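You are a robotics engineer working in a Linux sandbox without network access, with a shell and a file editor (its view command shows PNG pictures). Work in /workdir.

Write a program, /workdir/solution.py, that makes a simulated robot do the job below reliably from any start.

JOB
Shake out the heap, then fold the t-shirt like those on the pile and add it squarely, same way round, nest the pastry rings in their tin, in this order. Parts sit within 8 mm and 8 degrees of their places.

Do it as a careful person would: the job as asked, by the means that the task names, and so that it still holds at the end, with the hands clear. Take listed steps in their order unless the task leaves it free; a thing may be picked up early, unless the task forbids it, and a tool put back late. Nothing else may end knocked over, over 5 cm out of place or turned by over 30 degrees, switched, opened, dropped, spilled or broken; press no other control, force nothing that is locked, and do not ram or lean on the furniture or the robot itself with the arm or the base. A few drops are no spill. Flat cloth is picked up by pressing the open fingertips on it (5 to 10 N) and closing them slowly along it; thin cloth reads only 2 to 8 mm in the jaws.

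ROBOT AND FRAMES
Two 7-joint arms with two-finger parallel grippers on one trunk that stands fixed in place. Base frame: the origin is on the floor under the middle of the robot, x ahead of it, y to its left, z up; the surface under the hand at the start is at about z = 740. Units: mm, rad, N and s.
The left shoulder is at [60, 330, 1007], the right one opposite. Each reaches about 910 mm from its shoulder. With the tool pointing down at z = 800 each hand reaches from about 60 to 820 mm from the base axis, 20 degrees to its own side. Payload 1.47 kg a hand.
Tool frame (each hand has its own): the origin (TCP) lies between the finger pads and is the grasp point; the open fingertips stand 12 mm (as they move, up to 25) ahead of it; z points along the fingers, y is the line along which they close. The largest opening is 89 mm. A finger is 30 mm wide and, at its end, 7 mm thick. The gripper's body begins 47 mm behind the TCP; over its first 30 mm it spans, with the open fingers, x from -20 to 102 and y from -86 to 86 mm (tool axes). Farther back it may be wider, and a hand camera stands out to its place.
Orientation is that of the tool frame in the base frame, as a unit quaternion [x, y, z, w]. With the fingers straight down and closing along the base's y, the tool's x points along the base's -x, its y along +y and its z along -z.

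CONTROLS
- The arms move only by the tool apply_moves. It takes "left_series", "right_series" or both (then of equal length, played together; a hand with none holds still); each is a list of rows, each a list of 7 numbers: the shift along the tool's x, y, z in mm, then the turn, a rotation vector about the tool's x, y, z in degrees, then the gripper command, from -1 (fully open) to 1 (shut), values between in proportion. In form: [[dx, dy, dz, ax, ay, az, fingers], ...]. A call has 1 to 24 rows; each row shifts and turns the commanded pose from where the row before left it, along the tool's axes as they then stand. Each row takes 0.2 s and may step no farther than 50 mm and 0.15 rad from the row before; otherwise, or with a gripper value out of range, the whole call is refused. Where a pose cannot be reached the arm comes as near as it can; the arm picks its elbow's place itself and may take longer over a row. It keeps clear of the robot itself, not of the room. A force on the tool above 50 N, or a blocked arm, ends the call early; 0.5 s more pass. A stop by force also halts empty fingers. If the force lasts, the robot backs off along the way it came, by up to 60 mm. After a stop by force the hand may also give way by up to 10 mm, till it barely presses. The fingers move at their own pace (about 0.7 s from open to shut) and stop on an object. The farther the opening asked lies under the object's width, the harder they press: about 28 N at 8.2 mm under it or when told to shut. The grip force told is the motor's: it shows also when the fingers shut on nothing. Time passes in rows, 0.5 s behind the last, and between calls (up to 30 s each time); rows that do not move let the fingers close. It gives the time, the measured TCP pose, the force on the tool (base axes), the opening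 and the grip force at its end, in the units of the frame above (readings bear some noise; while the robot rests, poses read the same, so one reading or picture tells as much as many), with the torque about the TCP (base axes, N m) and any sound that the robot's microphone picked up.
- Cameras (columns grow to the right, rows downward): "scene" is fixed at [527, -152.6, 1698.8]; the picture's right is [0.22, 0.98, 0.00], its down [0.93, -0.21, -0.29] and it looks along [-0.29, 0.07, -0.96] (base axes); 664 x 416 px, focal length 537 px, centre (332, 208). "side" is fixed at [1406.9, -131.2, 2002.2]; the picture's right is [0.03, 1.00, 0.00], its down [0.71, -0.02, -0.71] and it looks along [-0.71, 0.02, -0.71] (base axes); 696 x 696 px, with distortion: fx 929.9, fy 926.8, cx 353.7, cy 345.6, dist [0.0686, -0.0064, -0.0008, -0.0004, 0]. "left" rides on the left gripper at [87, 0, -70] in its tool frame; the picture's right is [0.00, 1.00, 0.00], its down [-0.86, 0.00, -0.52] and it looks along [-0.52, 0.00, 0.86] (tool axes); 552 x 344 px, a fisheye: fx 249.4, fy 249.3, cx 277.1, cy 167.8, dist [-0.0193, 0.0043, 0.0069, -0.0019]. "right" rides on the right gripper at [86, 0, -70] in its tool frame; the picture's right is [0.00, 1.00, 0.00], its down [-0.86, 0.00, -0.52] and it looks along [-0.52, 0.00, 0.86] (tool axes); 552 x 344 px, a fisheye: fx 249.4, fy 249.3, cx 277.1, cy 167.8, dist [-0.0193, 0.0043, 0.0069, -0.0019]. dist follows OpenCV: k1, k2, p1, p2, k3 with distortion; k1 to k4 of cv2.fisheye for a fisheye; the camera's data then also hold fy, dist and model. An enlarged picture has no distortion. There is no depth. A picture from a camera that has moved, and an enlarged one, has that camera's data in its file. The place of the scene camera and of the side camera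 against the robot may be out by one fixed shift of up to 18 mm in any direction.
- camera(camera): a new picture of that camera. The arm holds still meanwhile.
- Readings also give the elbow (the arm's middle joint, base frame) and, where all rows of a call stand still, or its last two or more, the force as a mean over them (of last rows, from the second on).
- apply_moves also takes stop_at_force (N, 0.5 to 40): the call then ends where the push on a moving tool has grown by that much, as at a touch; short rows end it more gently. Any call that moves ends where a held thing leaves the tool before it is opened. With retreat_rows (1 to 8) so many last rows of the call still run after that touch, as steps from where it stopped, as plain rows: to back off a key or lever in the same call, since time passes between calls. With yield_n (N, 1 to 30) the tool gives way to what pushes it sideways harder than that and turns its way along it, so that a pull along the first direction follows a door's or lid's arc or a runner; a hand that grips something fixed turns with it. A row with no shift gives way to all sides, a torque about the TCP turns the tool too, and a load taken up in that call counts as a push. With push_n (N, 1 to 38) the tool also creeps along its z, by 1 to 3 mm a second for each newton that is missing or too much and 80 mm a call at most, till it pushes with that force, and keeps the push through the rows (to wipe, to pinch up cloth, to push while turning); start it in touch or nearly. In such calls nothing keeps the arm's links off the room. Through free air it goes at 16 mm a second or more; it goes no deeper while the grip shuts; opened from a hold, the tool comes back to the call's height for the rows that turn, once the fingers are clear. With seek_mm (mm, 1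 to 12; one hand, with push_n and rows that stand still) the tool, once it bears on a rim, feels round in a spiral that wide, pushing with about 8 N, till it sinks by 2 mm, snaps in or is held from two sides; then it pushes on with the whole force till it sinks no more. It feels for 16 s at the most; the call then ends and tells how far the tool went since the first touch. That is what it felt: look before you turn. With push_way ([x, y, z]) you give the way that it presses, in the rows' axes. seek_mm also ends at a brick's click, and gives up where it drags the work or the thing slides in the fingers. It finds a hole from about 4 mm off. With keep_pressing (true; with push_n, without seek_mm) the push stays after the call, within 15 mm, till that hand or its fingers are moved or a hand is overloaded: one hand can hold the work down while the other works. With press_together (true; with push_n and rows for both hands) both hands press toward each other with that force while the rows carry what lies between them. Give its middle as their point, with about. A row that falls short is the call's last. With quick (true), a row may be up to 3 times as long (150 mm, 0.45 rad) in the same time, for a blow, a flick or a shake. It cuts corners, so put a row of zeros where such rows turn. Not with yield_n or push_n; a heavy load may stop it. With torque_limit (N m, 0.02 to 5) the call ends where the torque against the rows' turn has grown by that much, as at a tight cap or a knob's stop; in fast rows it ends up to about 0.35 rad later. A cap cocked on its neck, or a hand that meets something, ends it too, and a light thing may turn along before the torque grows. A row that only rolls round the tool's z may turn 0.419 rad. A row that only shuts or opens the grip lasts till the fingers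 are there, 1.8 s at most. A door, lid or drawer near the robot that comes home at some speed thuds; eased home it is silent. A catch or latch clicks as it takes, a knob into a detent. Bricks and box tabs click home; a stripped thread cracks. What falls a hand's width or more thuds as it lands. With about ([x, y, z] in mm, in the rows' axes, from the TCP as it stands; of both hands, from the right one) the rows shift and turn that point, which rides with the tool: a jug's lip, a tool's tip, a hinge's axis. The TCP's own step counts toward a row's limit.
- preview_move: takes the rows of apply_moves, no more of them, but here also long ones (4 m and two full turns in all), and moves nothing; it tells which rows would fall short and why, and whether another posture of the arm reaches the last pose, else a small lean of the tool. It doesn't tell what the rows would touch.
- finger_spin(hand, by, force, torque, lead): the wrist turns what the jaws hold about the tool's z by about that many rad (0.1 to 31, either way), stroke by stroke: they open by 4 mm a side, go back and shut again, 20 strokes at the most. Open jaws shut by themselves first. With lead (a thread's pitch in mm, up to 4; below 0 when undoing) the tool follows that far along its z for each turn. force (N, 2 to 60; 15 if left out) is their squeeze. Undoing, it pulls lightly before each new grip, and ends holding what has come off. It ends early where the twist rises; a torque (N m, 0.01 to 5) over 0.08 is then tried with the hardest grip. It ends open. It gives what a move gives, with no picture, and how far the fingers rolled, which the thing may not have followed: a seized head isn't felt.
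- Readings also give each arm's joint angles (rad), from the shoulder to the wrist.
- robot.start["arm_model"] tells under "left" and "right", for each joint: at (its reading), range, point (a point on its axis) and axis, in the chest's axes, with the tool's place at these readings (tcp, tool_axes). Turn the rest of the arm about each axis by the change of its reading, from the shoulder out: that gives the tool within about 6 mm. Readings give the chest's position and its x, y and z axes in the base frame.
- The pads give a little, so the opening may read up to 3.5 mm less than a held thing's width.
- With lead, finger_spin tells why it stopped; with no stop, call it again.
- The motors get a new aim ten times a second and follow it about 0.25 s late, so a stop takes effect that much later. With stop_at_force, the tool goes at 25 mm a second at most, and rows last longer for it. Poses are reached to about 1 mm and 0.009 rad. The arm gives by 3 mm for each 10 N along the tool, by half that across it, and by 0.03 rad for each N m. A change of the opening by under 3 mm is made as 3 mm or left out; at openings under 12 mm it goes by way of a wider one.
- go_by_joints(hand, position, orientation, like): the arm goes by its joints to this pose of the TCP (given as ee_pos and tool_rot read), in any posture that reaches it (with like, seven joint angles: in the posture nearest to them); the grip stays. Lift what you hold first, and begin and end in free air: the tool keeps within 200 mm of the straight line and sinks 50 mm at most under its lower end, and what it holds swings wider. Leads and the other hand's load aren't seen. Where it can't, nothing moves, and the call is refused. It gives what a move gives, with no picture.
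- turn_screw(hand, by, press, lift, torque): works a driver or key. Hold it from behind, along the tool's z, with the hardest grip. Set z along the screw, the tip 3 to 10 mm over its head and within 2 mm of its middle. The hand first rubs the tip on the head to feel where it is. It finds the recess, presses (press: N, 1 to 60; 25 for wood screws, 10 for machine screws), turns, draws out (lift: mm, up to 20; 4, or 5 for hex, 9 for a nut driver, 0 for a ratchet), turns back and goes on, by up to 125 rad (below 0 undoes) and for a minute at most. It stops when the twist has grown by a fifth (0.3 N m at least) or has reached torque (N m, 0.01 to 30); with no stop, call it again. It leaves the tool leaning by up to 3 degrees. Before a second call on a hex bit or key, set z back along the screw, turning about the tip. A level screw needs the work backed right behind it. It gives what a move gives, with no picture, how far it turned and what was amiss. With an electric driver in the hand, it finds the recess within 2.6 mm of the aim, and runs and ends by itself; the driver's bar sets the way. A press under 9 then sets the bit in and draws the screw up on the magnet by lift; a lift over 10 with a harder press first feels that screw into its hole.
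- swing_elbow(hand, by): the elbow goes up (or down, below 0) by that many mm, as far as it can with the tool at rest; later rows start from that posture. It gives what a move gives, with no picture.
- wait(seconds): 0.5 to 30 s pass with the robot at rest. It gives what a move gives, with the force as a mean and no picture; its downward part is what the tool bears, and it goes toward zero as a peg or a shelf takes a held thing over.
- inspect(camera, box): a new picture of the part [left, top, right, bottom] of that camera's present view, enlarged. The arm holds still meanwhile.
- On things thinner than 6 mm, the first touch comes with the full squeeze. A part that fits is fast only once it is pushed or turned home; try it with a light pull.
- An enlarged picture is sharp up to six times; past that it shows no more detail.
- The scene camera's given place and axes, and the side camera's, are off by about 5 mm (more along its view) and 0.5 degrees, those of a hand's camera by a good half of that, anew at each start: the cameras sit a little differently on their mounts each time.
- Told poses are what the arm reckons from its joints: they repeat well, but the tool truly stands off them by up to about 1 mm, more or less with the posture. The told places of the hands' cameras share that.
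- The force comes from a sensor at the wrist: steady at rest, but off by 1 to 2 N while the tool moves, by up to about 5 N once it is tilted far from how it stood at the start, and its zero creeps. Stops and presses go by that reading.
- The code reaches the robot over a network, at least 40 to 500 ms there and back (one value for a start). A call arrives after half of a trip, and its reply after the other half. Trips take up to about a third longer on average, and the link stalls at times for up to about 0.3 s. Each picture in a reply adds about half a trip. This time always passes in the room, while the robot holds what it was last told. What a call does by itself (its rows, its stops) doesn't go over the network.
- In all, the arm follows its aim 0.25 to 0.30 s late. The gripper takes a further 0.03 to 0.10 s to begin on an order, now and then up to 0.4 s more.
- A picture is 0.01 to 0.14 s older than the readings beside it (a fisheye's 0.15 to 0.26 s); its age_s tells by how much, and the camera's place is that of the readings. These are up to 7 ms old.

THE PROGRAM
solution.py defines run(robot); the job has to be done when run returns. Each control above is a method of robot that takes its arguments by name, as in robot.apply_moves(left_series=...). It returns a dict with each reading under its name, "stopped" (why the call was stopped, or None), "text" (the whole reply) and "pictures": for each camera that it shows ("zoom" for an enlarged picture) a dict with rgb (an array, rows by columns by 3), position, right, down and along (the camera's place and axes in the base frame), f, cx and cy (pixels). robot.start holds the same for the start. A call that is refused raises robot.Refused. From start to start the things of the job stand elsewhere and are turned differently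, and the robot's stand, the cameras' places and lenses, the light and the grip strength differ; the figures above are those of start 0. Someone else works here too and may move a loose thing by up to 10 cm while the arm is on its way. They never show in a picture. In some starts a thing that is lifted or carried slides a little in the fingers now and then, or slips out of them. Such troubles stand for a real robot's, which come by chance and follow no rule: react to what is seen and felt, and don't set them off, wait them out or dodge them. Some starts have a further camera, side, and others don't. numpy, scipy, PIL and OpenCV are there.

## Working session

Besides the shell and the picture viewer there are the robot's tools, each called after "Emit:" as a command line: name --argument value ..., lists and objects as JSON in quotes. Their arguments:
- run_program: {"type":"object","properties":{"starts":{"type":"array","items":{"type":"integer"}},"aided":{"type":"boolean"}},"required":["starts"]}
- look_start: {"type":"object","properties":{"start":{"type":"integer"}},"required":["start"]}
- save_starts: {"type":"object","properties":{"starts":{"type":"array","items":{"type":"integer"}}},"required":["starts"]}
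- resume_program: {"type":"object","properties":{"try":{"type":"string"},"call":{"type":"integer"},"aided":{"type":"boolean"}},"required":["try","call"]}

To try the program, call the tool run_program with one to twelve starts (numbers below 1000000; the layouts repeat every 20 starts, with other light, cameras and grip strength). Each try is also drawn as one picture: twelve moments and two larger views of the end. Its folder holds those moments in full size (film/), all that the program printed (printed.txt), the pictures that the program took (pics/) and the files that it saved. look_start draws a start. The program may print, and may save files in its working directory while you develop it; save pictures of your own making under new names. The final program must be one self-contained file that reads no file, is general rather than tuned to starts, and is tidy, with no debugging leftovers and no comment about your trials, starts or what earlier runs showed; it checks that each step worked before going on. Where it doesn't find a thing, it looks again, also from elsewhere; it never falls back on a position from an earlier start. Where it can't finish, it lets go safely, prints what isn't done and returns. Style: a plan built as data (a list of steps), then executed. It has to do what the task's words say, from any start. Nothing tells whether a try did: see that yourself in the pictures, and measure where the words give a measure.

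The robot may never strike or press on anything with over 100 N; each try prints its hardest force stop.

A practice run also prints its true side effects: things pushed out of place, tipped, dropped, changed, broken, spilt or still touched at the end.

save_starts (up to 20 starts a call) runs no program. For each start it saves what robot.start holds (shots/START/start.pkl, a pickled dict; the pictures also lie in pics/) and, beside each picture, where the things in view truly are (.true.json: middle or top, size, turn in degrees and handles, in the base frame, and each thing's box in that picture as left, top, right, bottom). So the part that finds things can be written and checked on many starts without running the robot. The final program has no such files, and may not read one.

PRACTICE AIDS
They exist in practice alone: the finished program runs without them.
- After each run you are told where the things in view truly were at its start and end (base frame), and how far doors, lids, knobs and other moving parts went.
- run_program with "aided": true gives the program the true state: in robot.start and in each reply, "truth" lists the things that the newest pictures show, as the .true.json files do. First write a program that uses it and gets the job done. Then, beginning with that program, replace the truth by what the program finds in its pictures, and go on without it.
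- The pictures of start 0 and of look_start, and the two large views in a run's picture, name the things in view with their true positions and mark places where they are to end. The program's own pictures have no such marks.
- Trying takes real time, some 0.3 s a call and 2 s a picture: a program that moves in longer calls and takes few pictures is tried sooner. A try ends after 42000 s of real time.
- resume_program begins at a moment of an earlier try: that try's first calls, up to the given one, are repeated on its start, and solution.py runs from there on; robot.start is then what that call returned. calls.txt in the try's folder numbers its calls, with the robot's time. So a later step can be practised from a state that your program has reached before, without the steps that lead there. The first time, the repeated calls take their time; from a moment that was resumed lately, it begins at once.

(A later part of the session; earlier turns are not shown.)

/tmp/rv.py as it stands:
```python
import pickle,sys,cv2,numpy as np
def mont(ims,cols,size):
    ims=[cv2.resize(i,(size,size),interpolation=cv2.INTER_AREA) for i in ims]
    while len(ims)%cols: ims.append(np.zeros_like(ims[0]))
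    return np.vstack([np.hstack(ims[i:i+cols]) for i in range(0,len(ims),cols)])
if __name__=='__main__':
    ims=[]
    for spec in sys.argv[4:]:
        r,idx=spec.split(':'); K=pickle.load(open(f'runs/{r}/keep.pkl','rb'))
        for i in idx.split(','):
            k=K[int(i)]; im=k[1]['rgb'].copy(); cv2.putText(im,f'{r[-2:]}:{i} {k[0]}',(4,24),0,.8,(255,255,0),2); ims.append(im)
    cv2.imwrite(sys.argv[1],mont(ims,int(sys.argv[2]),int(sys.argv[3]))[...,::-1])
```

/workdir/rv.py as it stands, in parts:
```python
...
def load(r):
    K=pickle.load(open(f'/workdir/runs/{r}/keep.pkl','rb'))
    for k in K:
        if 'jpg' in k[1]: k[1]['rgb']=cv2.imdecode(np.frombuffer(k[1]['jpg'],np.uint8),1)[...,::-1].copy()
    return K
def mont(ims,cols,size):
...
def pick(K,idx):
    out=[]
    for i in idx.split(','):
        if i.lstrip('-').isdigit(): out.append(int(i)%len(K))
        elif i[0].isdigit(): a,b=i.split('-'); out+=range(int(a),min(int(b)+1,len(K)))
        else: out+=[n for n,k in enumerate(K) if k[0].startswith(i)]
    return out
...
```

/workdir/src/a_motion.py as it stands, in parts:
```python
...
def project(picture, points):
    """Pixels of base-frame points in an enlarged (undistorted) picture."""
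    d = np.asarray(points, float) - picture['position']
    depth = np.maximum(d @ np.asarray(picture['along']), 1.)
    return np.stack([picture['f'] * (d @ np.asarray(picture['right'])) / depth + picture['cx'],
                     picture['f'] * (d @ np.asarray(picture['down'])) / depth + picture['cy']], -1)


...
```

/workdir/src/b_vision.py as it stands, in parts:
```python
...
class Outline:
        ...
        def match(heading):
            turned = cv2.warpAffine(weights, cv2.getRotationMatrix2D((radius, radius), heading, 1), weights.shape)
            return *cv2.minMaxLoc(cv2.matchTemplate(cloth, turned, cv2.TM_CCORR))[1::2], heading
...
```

View /tmp/a.png

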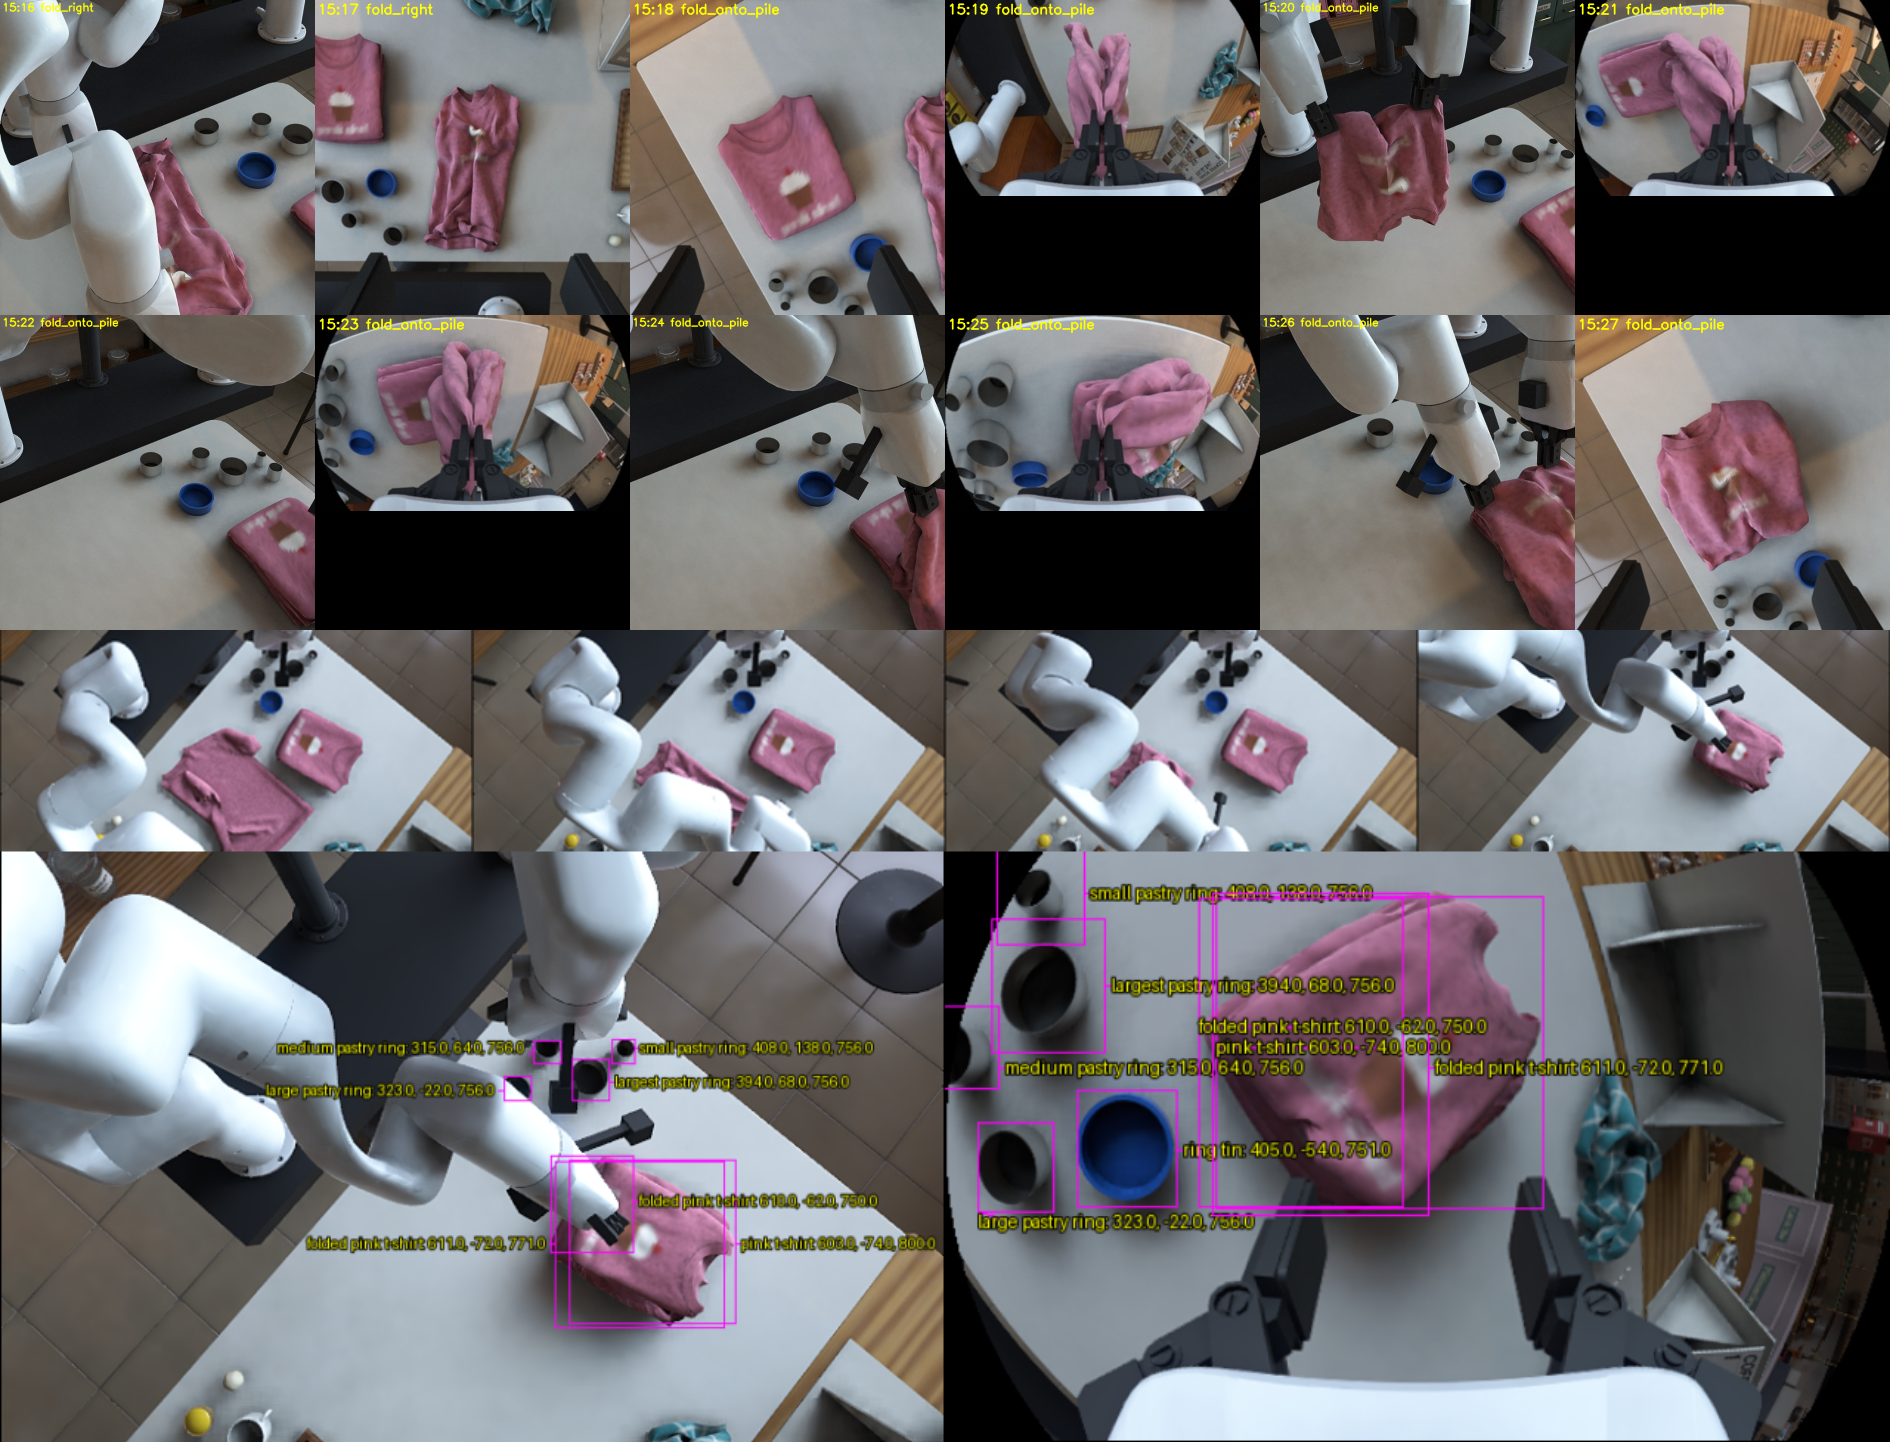

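```bash
cd /workdir; cat > /tmp/corn.py <<'E'
import sys; sys.path.insert(0,'/workdir')
import rv, cv2, numpy as np, sol
ims=[]
for spec in sys.argv[4:]:
    r,idx=spec.split(':'); K=rv.load(r)
    for i in rv.pick(K,idx):
        tag,p,tr,n,t=K[i]; im=p['rgb'].copy()
        T=[x for x in (tr if isinstance(tr,list) else [tr]) if isinstance(x,dict) and 'own_corners' in x]
        T=T[0] if T else tr
        for k,c in enumerate(T['own_corners']+[T['neck']]):
            u=sol.project({a:np.array(b) for a,b in p.items() if a in('position','right','down','along','f','cx','cy')},c).astype(int)
            cv2.putText(im,['H0','H1','S2','S3','N'][k],(int(u[0])-10,int(u[1])+5),0,.55,(0,255,0),2)
        im=im[150:500,100:520]; cv2.putText(im,f'{r.split("start")[1]}:{i}',(4,24),0,.8,(255,255,0),2); ims.append(im)
cv2.imwrite(sys.argv[1],rv.mont(ims,int(sys.argv[2]),int(sys.argv[3]))[...,::-1])
E
cat devlog.py; python3 - <<'E'
import rv
K=rv.load('012_start23'); print(K[4][2])
E
```

```text
"""development only: a robot wrapper that logs calls and keeps the truth"""
import time, os, json, pickle, numpy as np
_L = None
def log(*a):
    global _L
    if _L is None: _L = open('log.txt', 'w')
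    print(*[np.round(x, 1).tolist() if isinstance(x, (np.ndarray, np.floating, float)) else x for x in a], file=_L, flush=True)
class Spy:
    def __init__(s, robot):
        s.r = robot; s.start = robot.start; s.Refused = robot.Refused; s.n = 0; s.truth = {}; s.t = 0; s.keep(robot.start)
    def keep(s, r):
        for t in r.get('truth') or []:
            k = t['name']
            if k.startswith('folded'): k += ' top' if t['centre'][2] > 760 else ' low'
            s.truth[k] = t
    def __getattr__(s, name):
        f = getattr(s.r, name)
        def g(**k):
            if name == "preview_move": return f(**k)
            t0 = time.time(); s.n += 1
            r = f(**k); s.keep(r); s.t = r.get('time', s.t)
            opts = {a: b for a, b in k.items() if not a.endswith('series') and a not in ('orientation', 'like', 'position')}
            log('#%d %s %.0fs t=%s' % (s.n, name, time.time() - t0, s.t), opts, 'STOP ' + str(r['stopped']) if r['stopped'] else '')
            for h in ('left', 'right'):
                if h + '_series' in k or k.get('hand') == h:
                    log('    ', h, len(k.get(h + '_series', [])), r[h + '_ee_pos'], 'F', r[h + '_wrist_force'], 'open', r[h + '_opening'], 'q', np.array(r[h + '_joint angles']))
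            if 'short' in r.get('text', '') or r['stopped']: log('     text:', ' | '.join(l for l in r['text'].split('\n') if not l.startswith(('left_','right_','chest','time')))[:500])
            if name in ('camera', 'inspect'):
                t = s.truth.get('pink t-shirt')
                if t and r.get('truth'): log('     truth', json.dumps({a: b for a, b in t.items() if a not in ('name', 'box')}).replace('.0,', ',').replace('.0]', ']'))
            return r
        return g
def start_number(): return int(os.getcwd().split('start')[-1])
{'pink t-shirt': {'name': 'pink t-shirt', 'centre': [280.0, -332.0, 753.0], 'corners': [[280.0, -545.0, 762.0], [308.0, -173.0, 751.0], [246.0, -128.0, 764.0], [223.0, -520.0, 753.0]], 'top_z': 781.0, 'own_corners': [[261.0, -160.0, 751.0], [429.0, -367.0, 743.0], [272.0, -538.0, 751.0], [261.0, -157.0, 751.0]], 'lies_open': 0.34, 'neck': [367.0, -355.0, 746.0]}, 'ring tin': {'name': 'ring tin', 'centre': [384.0, -54.0, 751.0], 'size': [70.0, 70.0, 22.0], 'yaw': -116.0, 'tilt': 0, 'foot_top_z': [740.0, 762.0]}, 'largest pastry ring': {'name': 'largest pastry ring', 'centre': [428.0, 75.0, 756.0], 'size': [58.0, 58.0, 32.0], 'yaw': -79.0, 'tilt': 0, 'foot_top_z': [740.0, 772.0]}, 'large pastry ring': {'name': 'large pastry ring', 'centre': [293.0, -50.0, 756.0], 'size': [48.0, 48.0, 32.0], 'yaw': -78.0, 'tilt': 0, 'foot_top_z': [740.0, 772.0]}, 'medium pastry ring': {'name': 'medium pastry ring', 'centre': [262.0, 59.0, 756.0], 'size': [39.0, 39.0, 32.0], 'yaw': -81.0, 'tilt': 0, 'foot_top_z': [740.0, 772.0]}, 'small pastry ring': {'name': 'small pastry ring', 'centre': [352.0, 136.0, 756.0], 'size': [29.0, 29.0, 32.0], 'yaw': -77.0, 'tilt': 0, 'foot_top_z': [740.0, 772.0]}, 'smallest pastry ring': {'name': 'smallest pastry ring', 'centre':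 [360.0, 66.0, 756.0], 'size': [20.0, 20.0, 32.0], 'yaw': -111.0, 'tilt': 0, 'foot_top_z': [740.0, 772.0]}, 'folded pink t-shirt top': {'name': 'folded pink t-shirt', 'centre': [634.0, -9.0, 771.0], 'size': [189.0, 229.0, 21.0], 'yaw': -88.0, 'tilt': 0, 'foot_top_z': [761.0, 782.0]}, 'folded pink t-shirt low': {'name': 'folded pink t-shirt', 'centre': [632.0, -6.0, 750.0], 'size': [189.0, 229.0, 21.0], 'yaw': -91.0, 'tilt': 0, 'foot_top_z': [738.0, 762.0]}, 'espresso cup': {'name': 'espresso cup', 'centre': [353.0, -638.0, 764.0], 'size': [68.0, 54.0, 48.0], 'yaw': 90.0, 'tilt': 0, 'foot_top_z': [740.0, 788.0]}, 'white truffle': {'name': 'white truffle', 'centre': [283.0, -615.0, 753.0], 'size': [28.0, 28.0, 26.0], 'yaw': -90.0, 'tilt': 0, 'foot_top_z': [740.0, 765.0]}, 'mini tartlet': {'name': 'mini tartlet', 'centre': [283.0, -688.0, 751.0], 'size': [42.0, 42.0, 22.0], 'yaw': -90.0, 'tilt': 0, 'foot_top_z': [740.0, 762.0]}, 'mini canele': {'name': 'mini canele', 'centre': [355.0, -725.0, 756.0], 'size': [34.0, 34.0, 33.0], 'yaw': -90.0, 'tilt': 0, 'foot_top_z': [740.0, 773.0]}, 'checked napkin': {'name': 'checked napkin', 'centre': [838.0, -331.0, 766.0], 'corners': [[761.0, -419.0, 746.0], [949.0, -349.0, 744.0], [872.0, -197.0, 744.0], [796.0, -271.0, 741.0]], 'top_z': 813.0, 'own_corners': [[832.0, -343.0, 741.0], [761.0, -419.0, 746.0], [949.0, -332.0, 744.0], [888.0, -226.0, 740.0]], 'lies_open': 0.19}, 'serving board': {'name': 'serving board', 'centre': [528.0, -778.0, 747.0], 'size': [360.0, 236.0, 14.0], 'yaw': -90.0, 'tilt': 0, 'foot_top_z': [740.0, 754.0]}, 'pistachio cake': {'name': 'pistachio cake', 'centre': [283.0, -765.0, 749.0], 'size': [46.0, 24.0, 19.0], 'yaw': -90.0, 'tilt': 0, 'foot_top_z': [740.0, 759.0]}, 'mousse glass': {'name': 'mousse glass',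 'centre': [355.0, -800.0, 763.0], 'size': [40.0, 40.0, 46.0], 'yaw': -90.0, 'tilt': 0, 'foot_top_z': [740.0, 786.0]}, 'cream puff': {'name': 'cream puff', 'centre': [283.0, -840.0, 755.0], 'size': [37.0, 37.0, 30.0], 'yaw': -90.0, 'tilt': 0, 'foot_top_z': [740.0, 770.0]}, 'leaflet': {'name': 'leaflet', 'centre': [784.0, -750.0, 873.0], 'size': [420.0, 193.0, 265.0], 'yaw': -90.0, 'tilt': 0, 'foot_top_z': [740.0, 1005.0]}, 'sugar pot': {'name': 'sugar pot', 'centre': [355.0, -875.0, 756.0], 'size': [43.0, 43.0, 32.0], 'yaw': -90.0, 'tilt': 0, 'foot_top_z': [740.0, 772.0]}}
```

```bash
cd /workdir; cat dry.py fake.py kin.py
```

```text
"""offline dry run of sol.py with made-up pictures"""
import sys, numpy as np, cv2, sol
from fake import Fake
from dev import truth
H=np.array([(0,159),(0,-159),(252,-159),(247,-202),(323,-240),(390,-122),(430,-50),(430,50),(390,122),(323,240),(247,202),(252,159)],float)
PR=np.array([(235,-40),(235,40),(320,25),(320,-25)],float)
def put(o,ang,H=H):
    u=sol.unit(ang); v=np.array([-u[1],u[0]]); return np.array(o)+H@np.array([u,v])
def rect(x0,x1,y0,y1): return np.array([[x0,y0],[x0,y1],[x1,y1],[x1,y0]],float)
def dry(S,classA,verbose=True):
    f=Fake(S,None)
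    t=[x for x in truth(S) if x['name'].startswith('folded') and x['centre'][2]>760]
    pc,ph=(np.array(t[0]['centre'][:2]),t[0].get('yaw',t[0].get('turn'))+90) if t else (np.array([620,0.]),0)
    flat=[put((248,-328),2)]+([] if classA else [put((248,-328),2,PR)])
    def cut(lo,hi,top=0):
        P=np.array([(0,0),(0,159),(252,159),(247,202),(323,240),(390,122),(404,97),(430,50),(419,0)],float)
        near=np.array([(0,0),(0,74),(404,97),(430,50),(419,0)],float)
        Q=np.vstack([P if hi>200 else near,near[::-1]*[1,-1]]); Q[:,0]=np.maximum(Q[:,0],top); return Q
    tl=np.array([(240,-150),(240,-585),(330,-600),(340,-527),(575,-527),(575,-209),(340,-209),(330,-140.)])
    seq=[[],[rect(440,540,-380,-280)],[np.array([[460,-490],[310,-260],[377,-230],[480,-350.]])],[np.array([[260,-150],[420,-380],[560,-380],[500,-250.]])],
         [np.array([(240,-150),(240,-585),(540,-440),(480,-300.)])],[tl],flat]
    o=(322,-148)
    if classA: seq+=[[put(o,-84,cut(0,300)),put(o,-84,PR)]]
    seq+=[[put(o,-84,cut(0,300))],[put(o,-84,cut(0,0))],[put(o,-84,cut(0,0,203))],[],[]]
    it=iter(seq)
    def pic(s,r):
        e=next(it); p=dict(position=np.array([470,-250,1500.]),right=np.array([0,-1.,0]),down=np.array([-1.,0,0]),along=np.array([0,0,-1.]),f=480,cx=276,cy=276)
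        im=np.full((552,552,3),180,np.uint8)
        for q,c,z in [(put(pc,ph,rect(-114,114,-94,94)),(160,85,110),782),(put(pc,ph,rect(-100,0,-35,35)),(220,220,220),782)]+[(q,c,744) for q,c in zip(e,[(160,85,110),(220,220,220)])]:
            cv2.fillPoly(im,[sol.project(p,np.c_[q,np.full(len(q),z)]).astype(np.int32)],c)
        p['rgb']=im; return p
    f.pic=pic; f.verbose=verbose
    plan=sol.build_plan(); job=sol.Job(f)
    call=job.arms.call
    def c(name,**k):
        r=call(name,**k)
        if verbose: print('  ',f.n,name,len(k.get('left_series',k.get('right_series',[]))),*[np.round(job.arms.place(h)).astype(int).tolist() for h in sol.HANDS],[round(job.arms.opening(h)) for h in sol.HANDS],'push' if 'push_n' in k else '',round(f.t))
        return r
    job.arms.call=c
    print(S,sol.execute(job,plan),f.t,f.n,job.folded)
if __name__=='__main__':
    dry(int(sys.argv[1]),int(sys.argv[2]),len(sys.argv)>3)
"""offline stand-in for the robot: checks row limits and reach only"""
import numpy as np, glob
from scipy.spatial.transform import Rotation as Rot
from dev import start, truth, loadpic
from kin import ik, fk
class Fake:
    class Refused(Exception): pass
    def __init__(s,S,pic=None):
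        s.start=start(S); s.start['truth']=truth(S); s.d=dict(s.start); s.d.pop('truth'); s.d.pop('pictures'); s.d.update(stopped=None,text=''); s.t=0; s.n=0
        s.q={h:np.array(s.d[h+'_joint angles']) for h in ('left','right')}; s.pic=pic
    def apply_moves(s,left_series=None,right_series=None,quick=False,**k):
        m=3 if quick else 1; n=0; s.n+=1
        if left_series and right_series: assert len(left_series)==len(right_series)
        for h,rows in (('left',left_series),('right',right_series)):
            if not rows: continue
            assert 1<=len(rows)<=24; n=len(rows)
            p=np.array(s.d[h+'_ee_pos']);R=Rot.from_quat(s.d[h+'_tool_rot']); worst=0; j7=0
            for r in rows:
                assert np.linalg.norm(r[:3])<=50*m and np.radians(np.linalg.norm(r[3:6]))<=.15*m and abs(r[6])<=1
                p=p+R.apply(r[:3]);R=R*Rot.from_rotvec(np.radians(r[3:6]))
                q0=s.q[h].copy(); q0[3]=max(q0[3],.6)
                s.q[h],e=ik(h,p,R,q0,w=1); j7=max(j7,abs(s.q[h][6]),abs(s.q[h][4]))
                if e>worst: worst=e; at=(p.round(),s.q[h].round(2))
            if worst>2 or j7>2.5 or s.q[h][3]>3.05: print('  call',s.n,'reach',h,round(worst),round(j7,2),at)
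            s.d[h+'_ee_pos']=p.round(1).tolist();s.d[h+'_tool_rot']=R.as_quat().tolist();s.d[h+'_joint angles']=s.q[h].tolist()
            s.d[h+'_opening']=max(3.,(1-rows[-1][6])*44.35)
        s.t+=n*.2+.8; s.d['time']=round(s.t,1); return dict(s.d)
    def go_by_joints(s,hand,position,orientation,like):
        s.n+=1; s.q[hand],e=ik(hand,np.array(position),Rot.from_quat(orientation),np.array(like))
        if e>2: print('  reach joints',hand,e)
        s.d[hand+'_ee_pos']=position;s.d[hand+'_tool_rot']=orientation;s.d[hand+'_joint angles']=s.q[hand].tolist(); return dict(s.d)
    def wait(s,seconds): s.n+=1; s.t+=seconds; return dict(s.d)
    def camera(s,camera):
        s.n+=1; s.t+=.5; return {'stopped':None,'text':'','pictures':{camera:s.start['pictures'].get(camera)}}
    def inspect(s,camera,box):
        s.n+=1; s.t+=.5; r={'stopped':None,'text':'','pictures':{}}
        r['pictures']['zoom']=s.pic(s,r); return r
import numpy as np, pickle
from scipy.spatial.transform import Rotation as Rot
from scipy.optimize import least_squares
M=pickle.load(open('/workdir/shots/0/start.pkl','rb'))['arm_model']
CH=np.array([0,0,1007.])
def fk(h,q,pts=False):
    m=M[h]; R=np.eye(3); t=np.zeros(3); P=[]
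    for a,p,d in zip(m['axis'],m['point'],np.array(q)-m['at']):
        a=np.array(a);a=a/np.linalg.norm(a);p=np.array(p)
        P.append(R@p+t+CH)
        Ri=Rot.from_rotvec(a*d).as_matrix()
        t=R@(p-Ri@p)+t; R=R@Ri
    T=R@np.array(m['tool_axes']).T
    p=R@np.array(m['tcp'])+t+CH
    return (p,T,np.array(P)) if pts else (p,T)
NOM=np.array([0,0,0,1.5,0,1,0.])
def ik(h,p,R,q0=None,w=3):
    rg=np.array(M[h]['range']); R=R.as_matrix()
    if q0 is None:
        s=1 if h=='left' else -1
        q0=NOM.copy(); q0[0]=-s*np.arctan2(p[1]-330*s,p[0]-60)
    q0=np.clip(q0,rg[:,0]+.01,rg[:,1]-.01)
    def f(q):
        a,T=fk(h,q)
        return np.r_[a-p,300*Rot.from_matrix(T@R.T).as_rotvec(),w*q[2],w*.1*(q-q0)]
    r=least_squares(f,q0,bounds=(rg[:,0],rg[:,1]))
    return r.x,np.linalg.norm(r.fun[:6])
```

```bash
cd /workdir; sed -i "s/T=\[x for x in.*/T=[tr['pink t-shirt']]/" /tmp/corn.py; cp /tmp/corn.py corn.py; python3 corn.py /tmp/a.png 6 315 012_start21:2,3,4,19,20,21,22 012_start22:3,4 012_start23:3-8 012_start24:3-8,10-12 012_start27:4-7,9
```

```text
(no output)
```

View /tmp/a.png

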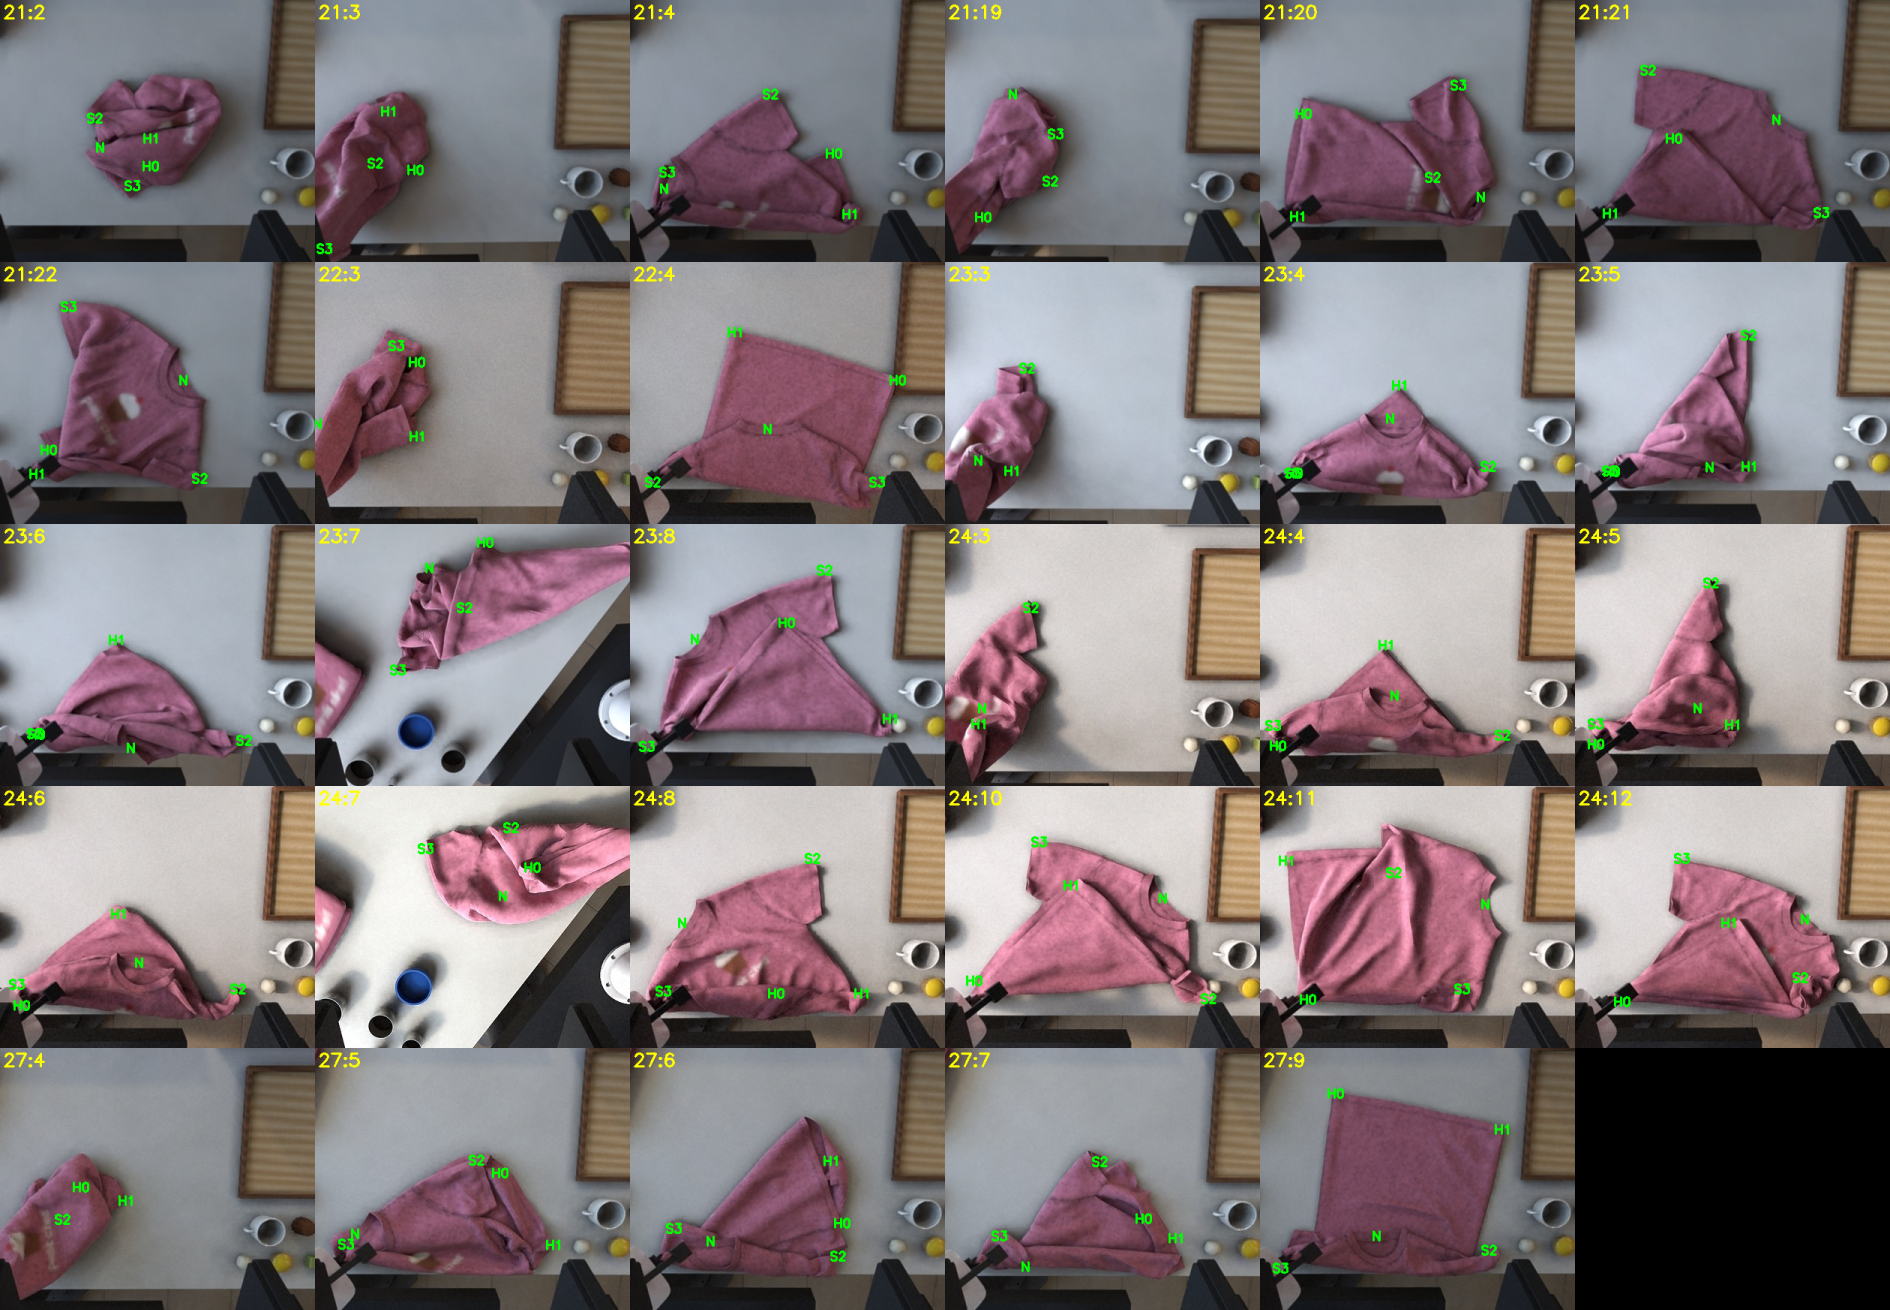

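```bash
cd /workdir; python3 - <<'E'
import re
for s in range(21,28):
    L=open(f'runs/012_start{s}/log.txt').read().split('\n'); out=''; i=0
    for i,l in enumerate(L):
        if l.startswith('STEP'): out+='\n  '+l.split()[1][:12]+':'
        if 'KEEP' in l and 'inspect' in L[i-2] and "'side'" not in L[i-2] and "'scene'" not in L[i-2]: out+=' [%s]'%l.split()[1]
        if l.startswith('#') and 'apply' in l:
            hs=[]
            for m in L[i+1:i+3]:
                g=re.match(r'\s+(left|right) \d+ .* open ([\d.]+)',m)
                if g and float(g[2])<20: hs.append(g[1][0].upper()+g[2])
            if hs: out+=' '+('*' if 'push' in l else '')+''.join(hs)
    print(s,out.replace('\n  survey: [0]','').replace('\n',' |'))
E
grep FIT runs/012_start2[1346]/log.txt | sed "s/runs.012_start//; s/log.txt:   FIT//; s/'//g" | cut -c1-150
```

```text
21  |  shake_heap: [1] R5.5 R5.5 |  take_a_corne: [2] *L6.4 |  take_the_far: L4.8 L4.8 [3] *R6.9 |  spread_till_: L4.8R6.9 L4.8R6.9 [4] *R4.4 L4.8R4.4 L4.8R4.8 [5] |  lay_flat: *L2.3R3.2 L2.3R2.8 L2.3R2.8 [6] |  fold_first_s: *L3.9R6.9 L3.7R3.7 L3.2R3.7 [9] *L2.3R5.5 L2.3R3.2 L2.3R3.2 [12] *L5.5R6.4 L3.2R3.7 L3.2R3.7 [15] |  fold_second_: *L3.7R3.2 L3.2R3.2 [17] |  fold_in_half: |  take_a_corne: [18] *L4.4 |  take_the_far: L3.9 L3.9 [19] *R4.8 |  spread_till_: L3.9R2.1 L3.9R2.1 [20] *R4.4 L3.9R4.4 L3.9R4.4 [21] *R4.4 L3.9R4.4 L3.9R4.4 [22] *R3.7 |  take_a_corne: |  take_the_far:
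22  |  shake_heap: [1] R4.8 R5.2 |  take_a_corne: [2] *L4.4 |  take_the_far: L4.4 L4.4 [3] *R4.0 |  spread_till_: L4.4R3.6 L4.4R3.6 [4] |  lay_flat: *L3.2R3.2 L3.2R2.9 L3.2R2.9 [5] |  fold_first_s: *L6.8R6.0 L3.6R3.2 L3.6R3.2 [8] *L2.9R3.6 L2.9R3.6 L2.9R3.6 [11] |  fold_second_: *L3.2R3.6 L2.9R3.6 [13] |  fold_in_half: |  take_a_corne:
23  |  shake_heap: [1] R4.8 R5.1 |  take_a_corne: [2] *L6.1 |  take_the_far: L4.8 L4.8 [3] *R4.4 |  spread_till_: L4.8R4.4 L4.8R4.4 [4] *R3.1 L4.8R3.7 L4.8R3.7 [5] *R4.4 L4.8R4.4 L4.8R4.4 [6] *R3.7 |  take_a_corne: |  take_the_far: R3.7 R3.7 [7] *L4.8 |  spread_till_: L4.4R3.7 L4.4R3.7 [8] *R4.1 L4.4R3.7 L4.4R3.7 [9] |  lay_flat: *L3.1R4.1 L2.7R4.1 L2.7R3.7 [10] |  fold_first_s: *L2.7R6.8 L2.4R4.4 L2.4R4.4 [13] *L6.5R4.1 L3.7R4.1 L3.7R4.1 [16] *L5.4R5.4 L3.7R3.7 L3.7R3.7 [19] |  fold_second_: *L3.7R3.1 L3.7R3.1 [21] |  fold_in_half: |  take_a_corne: [22]
24  |  shake_heap: [1] R5.9 R6.2 |  take_a_corne: [2] *L4.7 |  take_the_far: L4.3 L4.3 [3] *R5.9 |  spread_till_: L4.3R4.7 L4.3R4.7 [4] *R2.0 L3.9R2.0 L3.9R2.0 [5] *R4.3 L3.9R3.9 L3.9R3.9 [6] *R5.5 |  take_a_corne: |  take_the_far: R3.5 R3.5 [7] *L4.7 |  spread_till_: L4.3R3.5 L4.3R3.5 [8] *R4.7 L3.9R4.3 L0.0R4.3 |  take_a_corne: |  take_the_far: R3.9 R3.9 [9] *L1.6 |  spread_till_: L1.6R3.9 L1.6R3.9 [10] *R4.3 L1.6R4.3 L1.2R4.3 [11] *R4.3 L1.2R4.3 L1.2R4.3 [12] *R4.3
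25  |  shake_heap: [1] R5.2 R5.2 |  take_a_corne: [2] *L6.0 |  take_the_far: L4.8 L4.8 [3] *R2.4 |  spread_till_: L4.8R2.4 L4.8R2.4 [4] *R4.8 L4.8R4.8 L4.8R4.8 [5] |  lay_flat: *L3.6R3.2 L3.6R2.8 L4.0R3.2 [6] |  fold_first_s: *L6.0R6.8 L2.8R4.0
26  |  shake_heap: [1] R6.0 R6.0 |  take_a_corne: [2] *L7.3 |  take_the_far: L5.7 L5.7 [3] *R6.5 |  spread_till_: L5.7R6.5 L5.7R6.5 [4] *R4.4 L5.7R4.4 L5.7R4.7 [5] |  lay_flat: *L3.9R3.9 L3.6R3.9 L3.6R3.9 [6] |  fold_first_s: *L3.6R6.5 L3.1R3.6 L3.1R3.6 [9] *L3.1R6.0 L2.9R3.1 L2.9R3.1 [12] *L6.5R7.3 L3.6R3.6 L3.6R3.6 [15] |  fold_second_: *L3.9R3.1 L3.9R3.1 [17] |  fold_in_half: |  take_a_corne: [18] *L4.4 |  take_the_far: L2.1 L2.1 [19] *R5.2 |  spread_till_: L2.1R4.7 L2.1R4.7 [20] *R3.9 L2.1R3.9 L2.1R4.4 [21] *R4.4 L2.1R4.4 L2.1R4.4 [22]
27  |  shake_heap: [1] R4.9 R4.9 |  take_a_corne: [2] *L5.7 |  take_the_far: L0.0 |  take_a_corne: [3] *L5.1 |  take_the_far: L4.9 L4.9 [4] *R5.9 |  spread_till_: L4.9R4.3 L4.9R4.9 [5] *R5.9 L3.2R4.3 L3.2R4.3 [6] *R4.3 L3.2R4.1 L3.2R4.1 [7] *R6.5 |  take_a_corne: |  take_the_far: R5.9 R5.9 [8] *L5.7 |  spread_till_: L5.1R5.9 L5.1R5.9 [9] |  lay_flat: *L4.3R4.9 L3.5R2.4 L4.1R2.4 [10] |  fold_first_s: *L3.5R4.1 L3.2R4.1 L3.2R4.1 [13] |  fold_second_: *L3.5R2.4 L3.5R1.9 [15] |  fold_in_half: *R7.6 R3.2 [18] |  add_to_pile: [19] L4.3 L4.3 L4.3 L4.3 [28]
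21/ [372.6, -457.2] 127.0 area 68460.0 print False {hem: [1, 1], side: [0, 1], sleeve: [0, 0], shoulder: [0, 0]}
21/ [561.7, -299.4] 170.0 area 97264.0 print False {hem: [1, 1], side: [1, 0], sleeve: [0, 0], shoulder: [0, 0]}
21/ [261.1, -336.5] -0.7 area 121416.0 print True {hem: [1, 1], side: [0, 1], sleeve: [0, 0], shoulder: [0, 0]}
21/ [280.9, -140.3] -76.2 area 98088.0 print False {hem: [0, 0], side: [1, 0], sleeve: [1, 0], shoulder: [0, 0]}
21/ [311.2, -115.2] -83.1 area 107576.0 print False {hem: [1, 0], side: [1, 0], sleeve: [1, 0], shoulder: [1, 1]}
21/ [326.5, -155.4] -86.1 area 111280.0 print False {hem: [1, 0], side: [1, 0], sleeve: [0, 0], shoulder: [1, 1]}
21/ [324.5, -121.4] -97.5 area 84884.0 print True {hem: [0, 0], side: [0, 0], sleeve: [1, 0], shoulder: [1, 0]}
21/ [136.3, -201.4] -41.1 area 88796.0 print False {hem: [0, 0], side: [0, 0], sleeve: [1, 0], shoulder: [1, 1]}
21/ [253.9, -77.1] -63.8 area 75804.0 print True {hem: [0, 0], side: [0, 0], sleeve: [1, 0], shoulder: [1, 1]}
23/ [354.1, -436.4] 137.3 area 47424.0 print False {hem: [1, 1], side: [0, 0], sleeve: [0, 0], shoulder: [0, 0]}
23/ [402.3, -429.0] 89.8 area 43512.0 print False {hem: [1, 1], side: [1, 0], sleeve: [0, 0], shoulder: [0, 0]}
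23/ [350.0, -449.7] 137.1 area 51304.0 print False {hem: [1, 1], side: [0, 1], sleeve: [0, 0], shoulder: [0, 0]}
23/ [166.7, -536.1] 46.7 area 85508.0 print False {hem: [0, 0], side: [0, 0], sleeve: [0, 1], shoulder: [0, 1]}
23/ [533.1, -374.3] 176.2 area 100052.0 print False {hem: [1, 1], side: [1, 1], sleeve: [0, 0], shoulder: [0, 0]}
23/ [238.5, -328.7] -3.3 area 139040.0 print True {hem: [1, 1], side: [1, 1], sleeve: [1, 1], shoulder: [1, 1]}
23/ [340.1, -155.8] -92.8 area 98764.0 print False {hem: [1, 0], side: [0, 0], sleeve: [1, 0], shoulder: [1, 0]}
23/ [314.1, -157.3] -87.3 area 107084.0 print False {hem: [1, 0], side: [1, 0], sleeve: [1, 0], shoulder: [1, 1]}
23/ [292.7, -153.2] -84.7 area 102560.0 print False {hem: [1, 0], side: [1, 0], sleeve: [1, 0], shoulder: [1, 1]}
24/ [345.0, -205.4] -140.1 area 47152.0 print False {hem: [0, 1], side: [1, 0], sleeve: [0, 0], shoulder: [0, 0]}
24/ [394.2, -410.0] 90.7 area 45084.0 print False {hem: [1, 0], side: [1, 0], sleeve: [0, 0], shoulder: [0, 0]}
24/ [357.4, -222.0] -142.6 area 51420.0 print False {hem: [1, 1], side: [1, 0], sleeve: [0, 0], shoulder: [0, 0]}
24/ [108.1, -468.6] 39.0 area 80988.0 print True {hem: [0, 0], side: [0, 1], sleeve: [0, 1], shoulder: [0, 0]}
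24/ [151.0, -232.4] -42.9 area 83668.0 print False {hem: [0, 0], side: [1, 0], sleeve: [1, 0], shoulder: [1, 0]}
24/ [403.5, -159.3] -89.5 area 113956.0 print False {hem: [1, 1], side: [0, 1], sleeve: [0, 0], shoulder: [0, 0]}
24/ [108.7, -259.4] -42.1 area 81096.0 print False {hem: [0, 0], side: [1, 0], sleeve: [1, 0], shoulder: [1, 1]}
26/ [138.0, -542.0] 57.0 area 79840.0 print True {hem: [0, 0], side: [0, 0], sleeve: [0, 1], shoulder: [1, 1]}
26/ [548.9, -353.2] 169.3 area 107088.0 print False {hem: [1, 1], side: [1, 1], sleeve: [0, 0], shoulder: [0, 0]}
26/ [225.7, -328.0] -1.1 area 141480.0 print True {hem: [1, 1], side: [1, 1], sleeve: [0, 0], shoulder: [1, 1]}
26/ [287.2, -168.0] -81.6 area 106048.0 print False {hem: [1, 0], side: [1, 0], sleeve: [0, 0], shoulder: [1, 1]}
26/ [298.1, -153.0] -83.9 area 105544.0 print False {hem: [1, 0], side: [1, 0], sleeve: [1, 0], shoulder: [1, 1]}
26/ [310.2, -156.7] -86.6 area 106264.0 print False {hem: [1, 0], side: [1, 0], sleeve: [1, 0], shoulder: [1, 1]}
26/ [135.6, -220.8] -50.1 area 91264.0 print False {hem: [0, 0], side: [1, 0], sleeve: [0, 0], shoulder: [1, 1]}
26/ [374.8, -128.8] -91.1 area 118268.0 print True {hem: [1, 1], side: [1, 0], sleeve: [0, 0], shoulder: [0, 1]}
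26/ [10.2, -461.6] 10.8 area 68732.0 print False {hem: [0, 0], side: [0, 0], sleeve: [1, 0], shoulder: [1, 1]}
```

```bash
cd /workdir; python3 - <<'E'
import rv,cv2,numpy as np,sol
def top(r,i,x0,x1,y0,y1,s=1.0,z=746):
    p=rv.load('012_start%d'%r)[i][1]; q={a:np.array(b) for a,b in p.items() if a in('position','right','down','along','f','cx','cy')}
    X,Y=np.meshgrid(np.arange(x1,x0,-1/s),np.arange(y1,y0,-1/s),indexing='ij')
    u=sol.project(q,np.dstack([X,Y,0*X+z])).astype(np.float32)
    im=cv2.remap(p['rgb'],u[...,0],u[...,1],cv2.INTER_CUBIC); im=np.clip(im*1.35,0,255).astype(np.uint8)
    for x in range(300,x1,100): cv2.line(im,(0,int((x1-x)*s)),(8,int((x1-x)*s)),(255,255,0),1)
    for y in range(-600,y1,100): cv2.line(im,(int((y1-y)*s),im.shape[0]-8),(int((y1-y)*s),im.shape[0]),(255,255,0),1)
    cv2.putText(im,f'{r}:{i}',(4,18),0,.6,(255,255,0),2); return im
A=np.hstack([top(r,i,200,720,-600,-80,.6) for r,i in((21,6),(22,5),(23,10),(25,6),(26,6),(27,10))])
B=[top(r,i,210,490,-610,-110,1.248) for r,i in((21,17),(22,13),(23,21),(26,17),(27,15),(26,18))]
B=np.vstack([np.hstack(B[:3]),np.hstack(B[3:])]); w=min(A.shape[1],B.shape[1])
cv2.imwrite('/tmp/a.png',np.vstack([A[:,:w],B[:,:w]])[...,::-1])
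E
for s in 21 25 23; do sed -n '/STEP lay_flat/,/STEP fold_first/p' runs/012_start$s/log.txt | grep -E "left|right" | grep -v inspect | cut -c1-110; echo; done
```

```text
     left 7 [562.4, -161.8, 773.4] F [-0.2, -0.2, 0.1] open 32.0 q [0.6, 1.1, 0.3, 0.9, -0.3, 1.2, -0.9]
     right 7 [524.5, -432.8, 774.4] F [0.0, 0.0, 0.2] open 32.0 q [-0.6, 0.4, 0.4, 2.2, -0.3, 0.6, 1.7]
     left 13 [562.7, -163.4, 766.9] F [-2.0, 0.1, 7.1] open 2.3 q [0.6, 1.1, 0.3, 0.9, -0.3, 1.1, -0.9]
     right 13 [524.7, -431.8, 766.8] F [-1.1, 1.7, 9.4] open 3.2 q [-0.6, 0.4, 0.4, 2.2, -0.3, 0.6, 1.7]
     left 17 [721.3, -192.1, 1177.1] F [0.0, -1.1, -0.4] open 2.3 q [0.6, 0.9, 0.3, 0.6, -0.3, 0.7, -0.8]
     right 17 [718.6, -483.0, 1179.6] F [-0.6, 1.4, -1.1] open 2.8 q [-0.5, 0.5, 0.4, 0.9, -0.2, 1.3, 1.4]
     left 14 [262.8, -184.9, 769.8] F [0.1, -0.9, 0.5] open 2.3 q [0.9, 0.6, 0.4, 1.9, -0.3, 0.7, -0.2]
     right 14 [262.5, -469.4, 769.7] F [0.3, 0.6, 1.2] open 2.8 q [-0.8, -0.3, 0.2, 3.0, 0.2, 0.4, 0.8]
     left 13 [330.8, 19.1, 1049.9] F [-0.2, -0.5, 0.1] open 31.5 q [0.6, -0.2, 0.3, 2.0, 0.1, 1.3, -0.2]
     right 13 [398.4, -351.0, 1201.0] F [-0.8, 0.9, -1.4] open 88.8 q [-0.3, -0.7, 0.1, 2.1, 0.2, 1.4, -0.2]

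     left 7 [590.8, -235.2, 775.1] F [-0.5, 0.0, 0.0] open 31.6 q [0.4, 1.3, 0.7, 0.8, -0.1, 0.9, -1.2]
     right 7 [529.4, -497.5, 772.2] F [-0.3, -0.5, 0.1] open 32.4 q [-0.7, 0.4, 0.4, 2.1, -0.3, 0.6, 1.6]
     left 14 [591.4, -243.4, 770.8] F [-1.9, 1.3, 8.9] open 3.6 q [0.5, 1.4, 0.7, 0.7, -0.1, 0.9, -1.2]
     right 14 [530.6, -497.9, 766.8] F [-0.8, 0.2, 8.3] open 3.2 q [-0.7, 0.4, 0.3, 2.1, -0.3, 0.6, 1.6]
     left 17 [718.8, -222.5, 1177.4] F [-1.1, -0.8, 3.0] open 3.6 q [0.6, 1.0, 0.4, 0.5, -0.4, 0.6, -0.7]
     right 17 [719.0, -486.0, 1180.5] F [0.0, 0.1, -0.1] open 2.8 q [-0.5, 0.5, 0.4, 0.9, -0.3, 1.3, 1.4]
     left 14 [262.5, -196.1, 771.0] F [0.7, -0.6, 2.6] open 4.0 q [0.8, 0.6, 0.5, 1.8, -0.4, 0.8, -0.1]
     right 14 [260.2, -467.7, 771.3] F [0.5, 0.1, 1.5] open 3.2 q [-0.8, -0.3, 0.2, 3.0, 0.2, 0.4, 0.8]
     left 13 [331.5, 20.0, 1047.8] F [0.0, -0.2, -0.2] open 32.0 q [0.3, -0.3, 0.4, 2.0, 0.1, 1.3, -0.2]
     right 13 [398.1, -350.5, 1202.0] F [0.3, -0.4, -0.8] open 88.4 q [-0.3, -0.7, 0.1, 2.1, 0.2, 1.4, -0.2]

     left 7 [530.1, -231.5, 774.6] F [0.1, -0.2, -0.2] open 31.6 q [0.8, 1.1, 0.1, 0.9, 0.0, 1.0, -0.8]
     right 7 [503.9, -516.1, 772.1] F [0.3, 0.3, -0.1] open 32.3 q [-1.0, 0.4, 0.6, 2.2, -0.4, 0.6, 1.5]
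     left 13 [528.2, -238.1, 768.2] F [-1.1, 0.6, 8.8] open 3.1 q [0.8, 1.2, 0.1, 0.8, 0.0, 1.0, -0.8]
     right 13 [505.9, -516.8, 766.7] F [0.4, 1.8, 6.9] open 4.1 q [-1.0, 0.5, 0.6, 2.2, -0.4, 0.6, 1.6]
     left 17 [718.9, -190.4, 1178.6] F [0.4, -2.4, -0.2] open 2.7 q [0.6, 0.9, 0.1, 0.6, -0.1, 0.7, -0.9]
     right 17 [720.1, -481.0, 1179.2] F [-0.2, 2.2, -0.9] open 4.1 q [-0.6, 0.6, 0.8, 0.9, -0.5, 1.4, 1.5]
     left 14 [265.5, -185.3, 768.1] F [0.7, -0.9, 2.7] open 2.7 q [1.1, 0.6, 0.1, 1.9, -0.1, 0.7, -0.3]
     right 14 [265.6, -473.7, 770.0] F [1.4, 1.3, 6.0] open 3.7 q [-1.1, -0.3, 0.6, 3.0, 0.5, 0.4, 0.7]
     left 13 [331.1, 20.9, 1046.8] F [0.1, -0.1, -0.1] open 32.3 q [0.9, -0.2, -0.1, 2.1, -0.0, 1.3, -0.1]
     right 13 [396.7, -354.2, 1199.8] F [0.0, 1.3, -0.3] open 88.7 q [-0.6, -0.7, 0.3, 2.1, 0.3, 1.4, -0.4]
```

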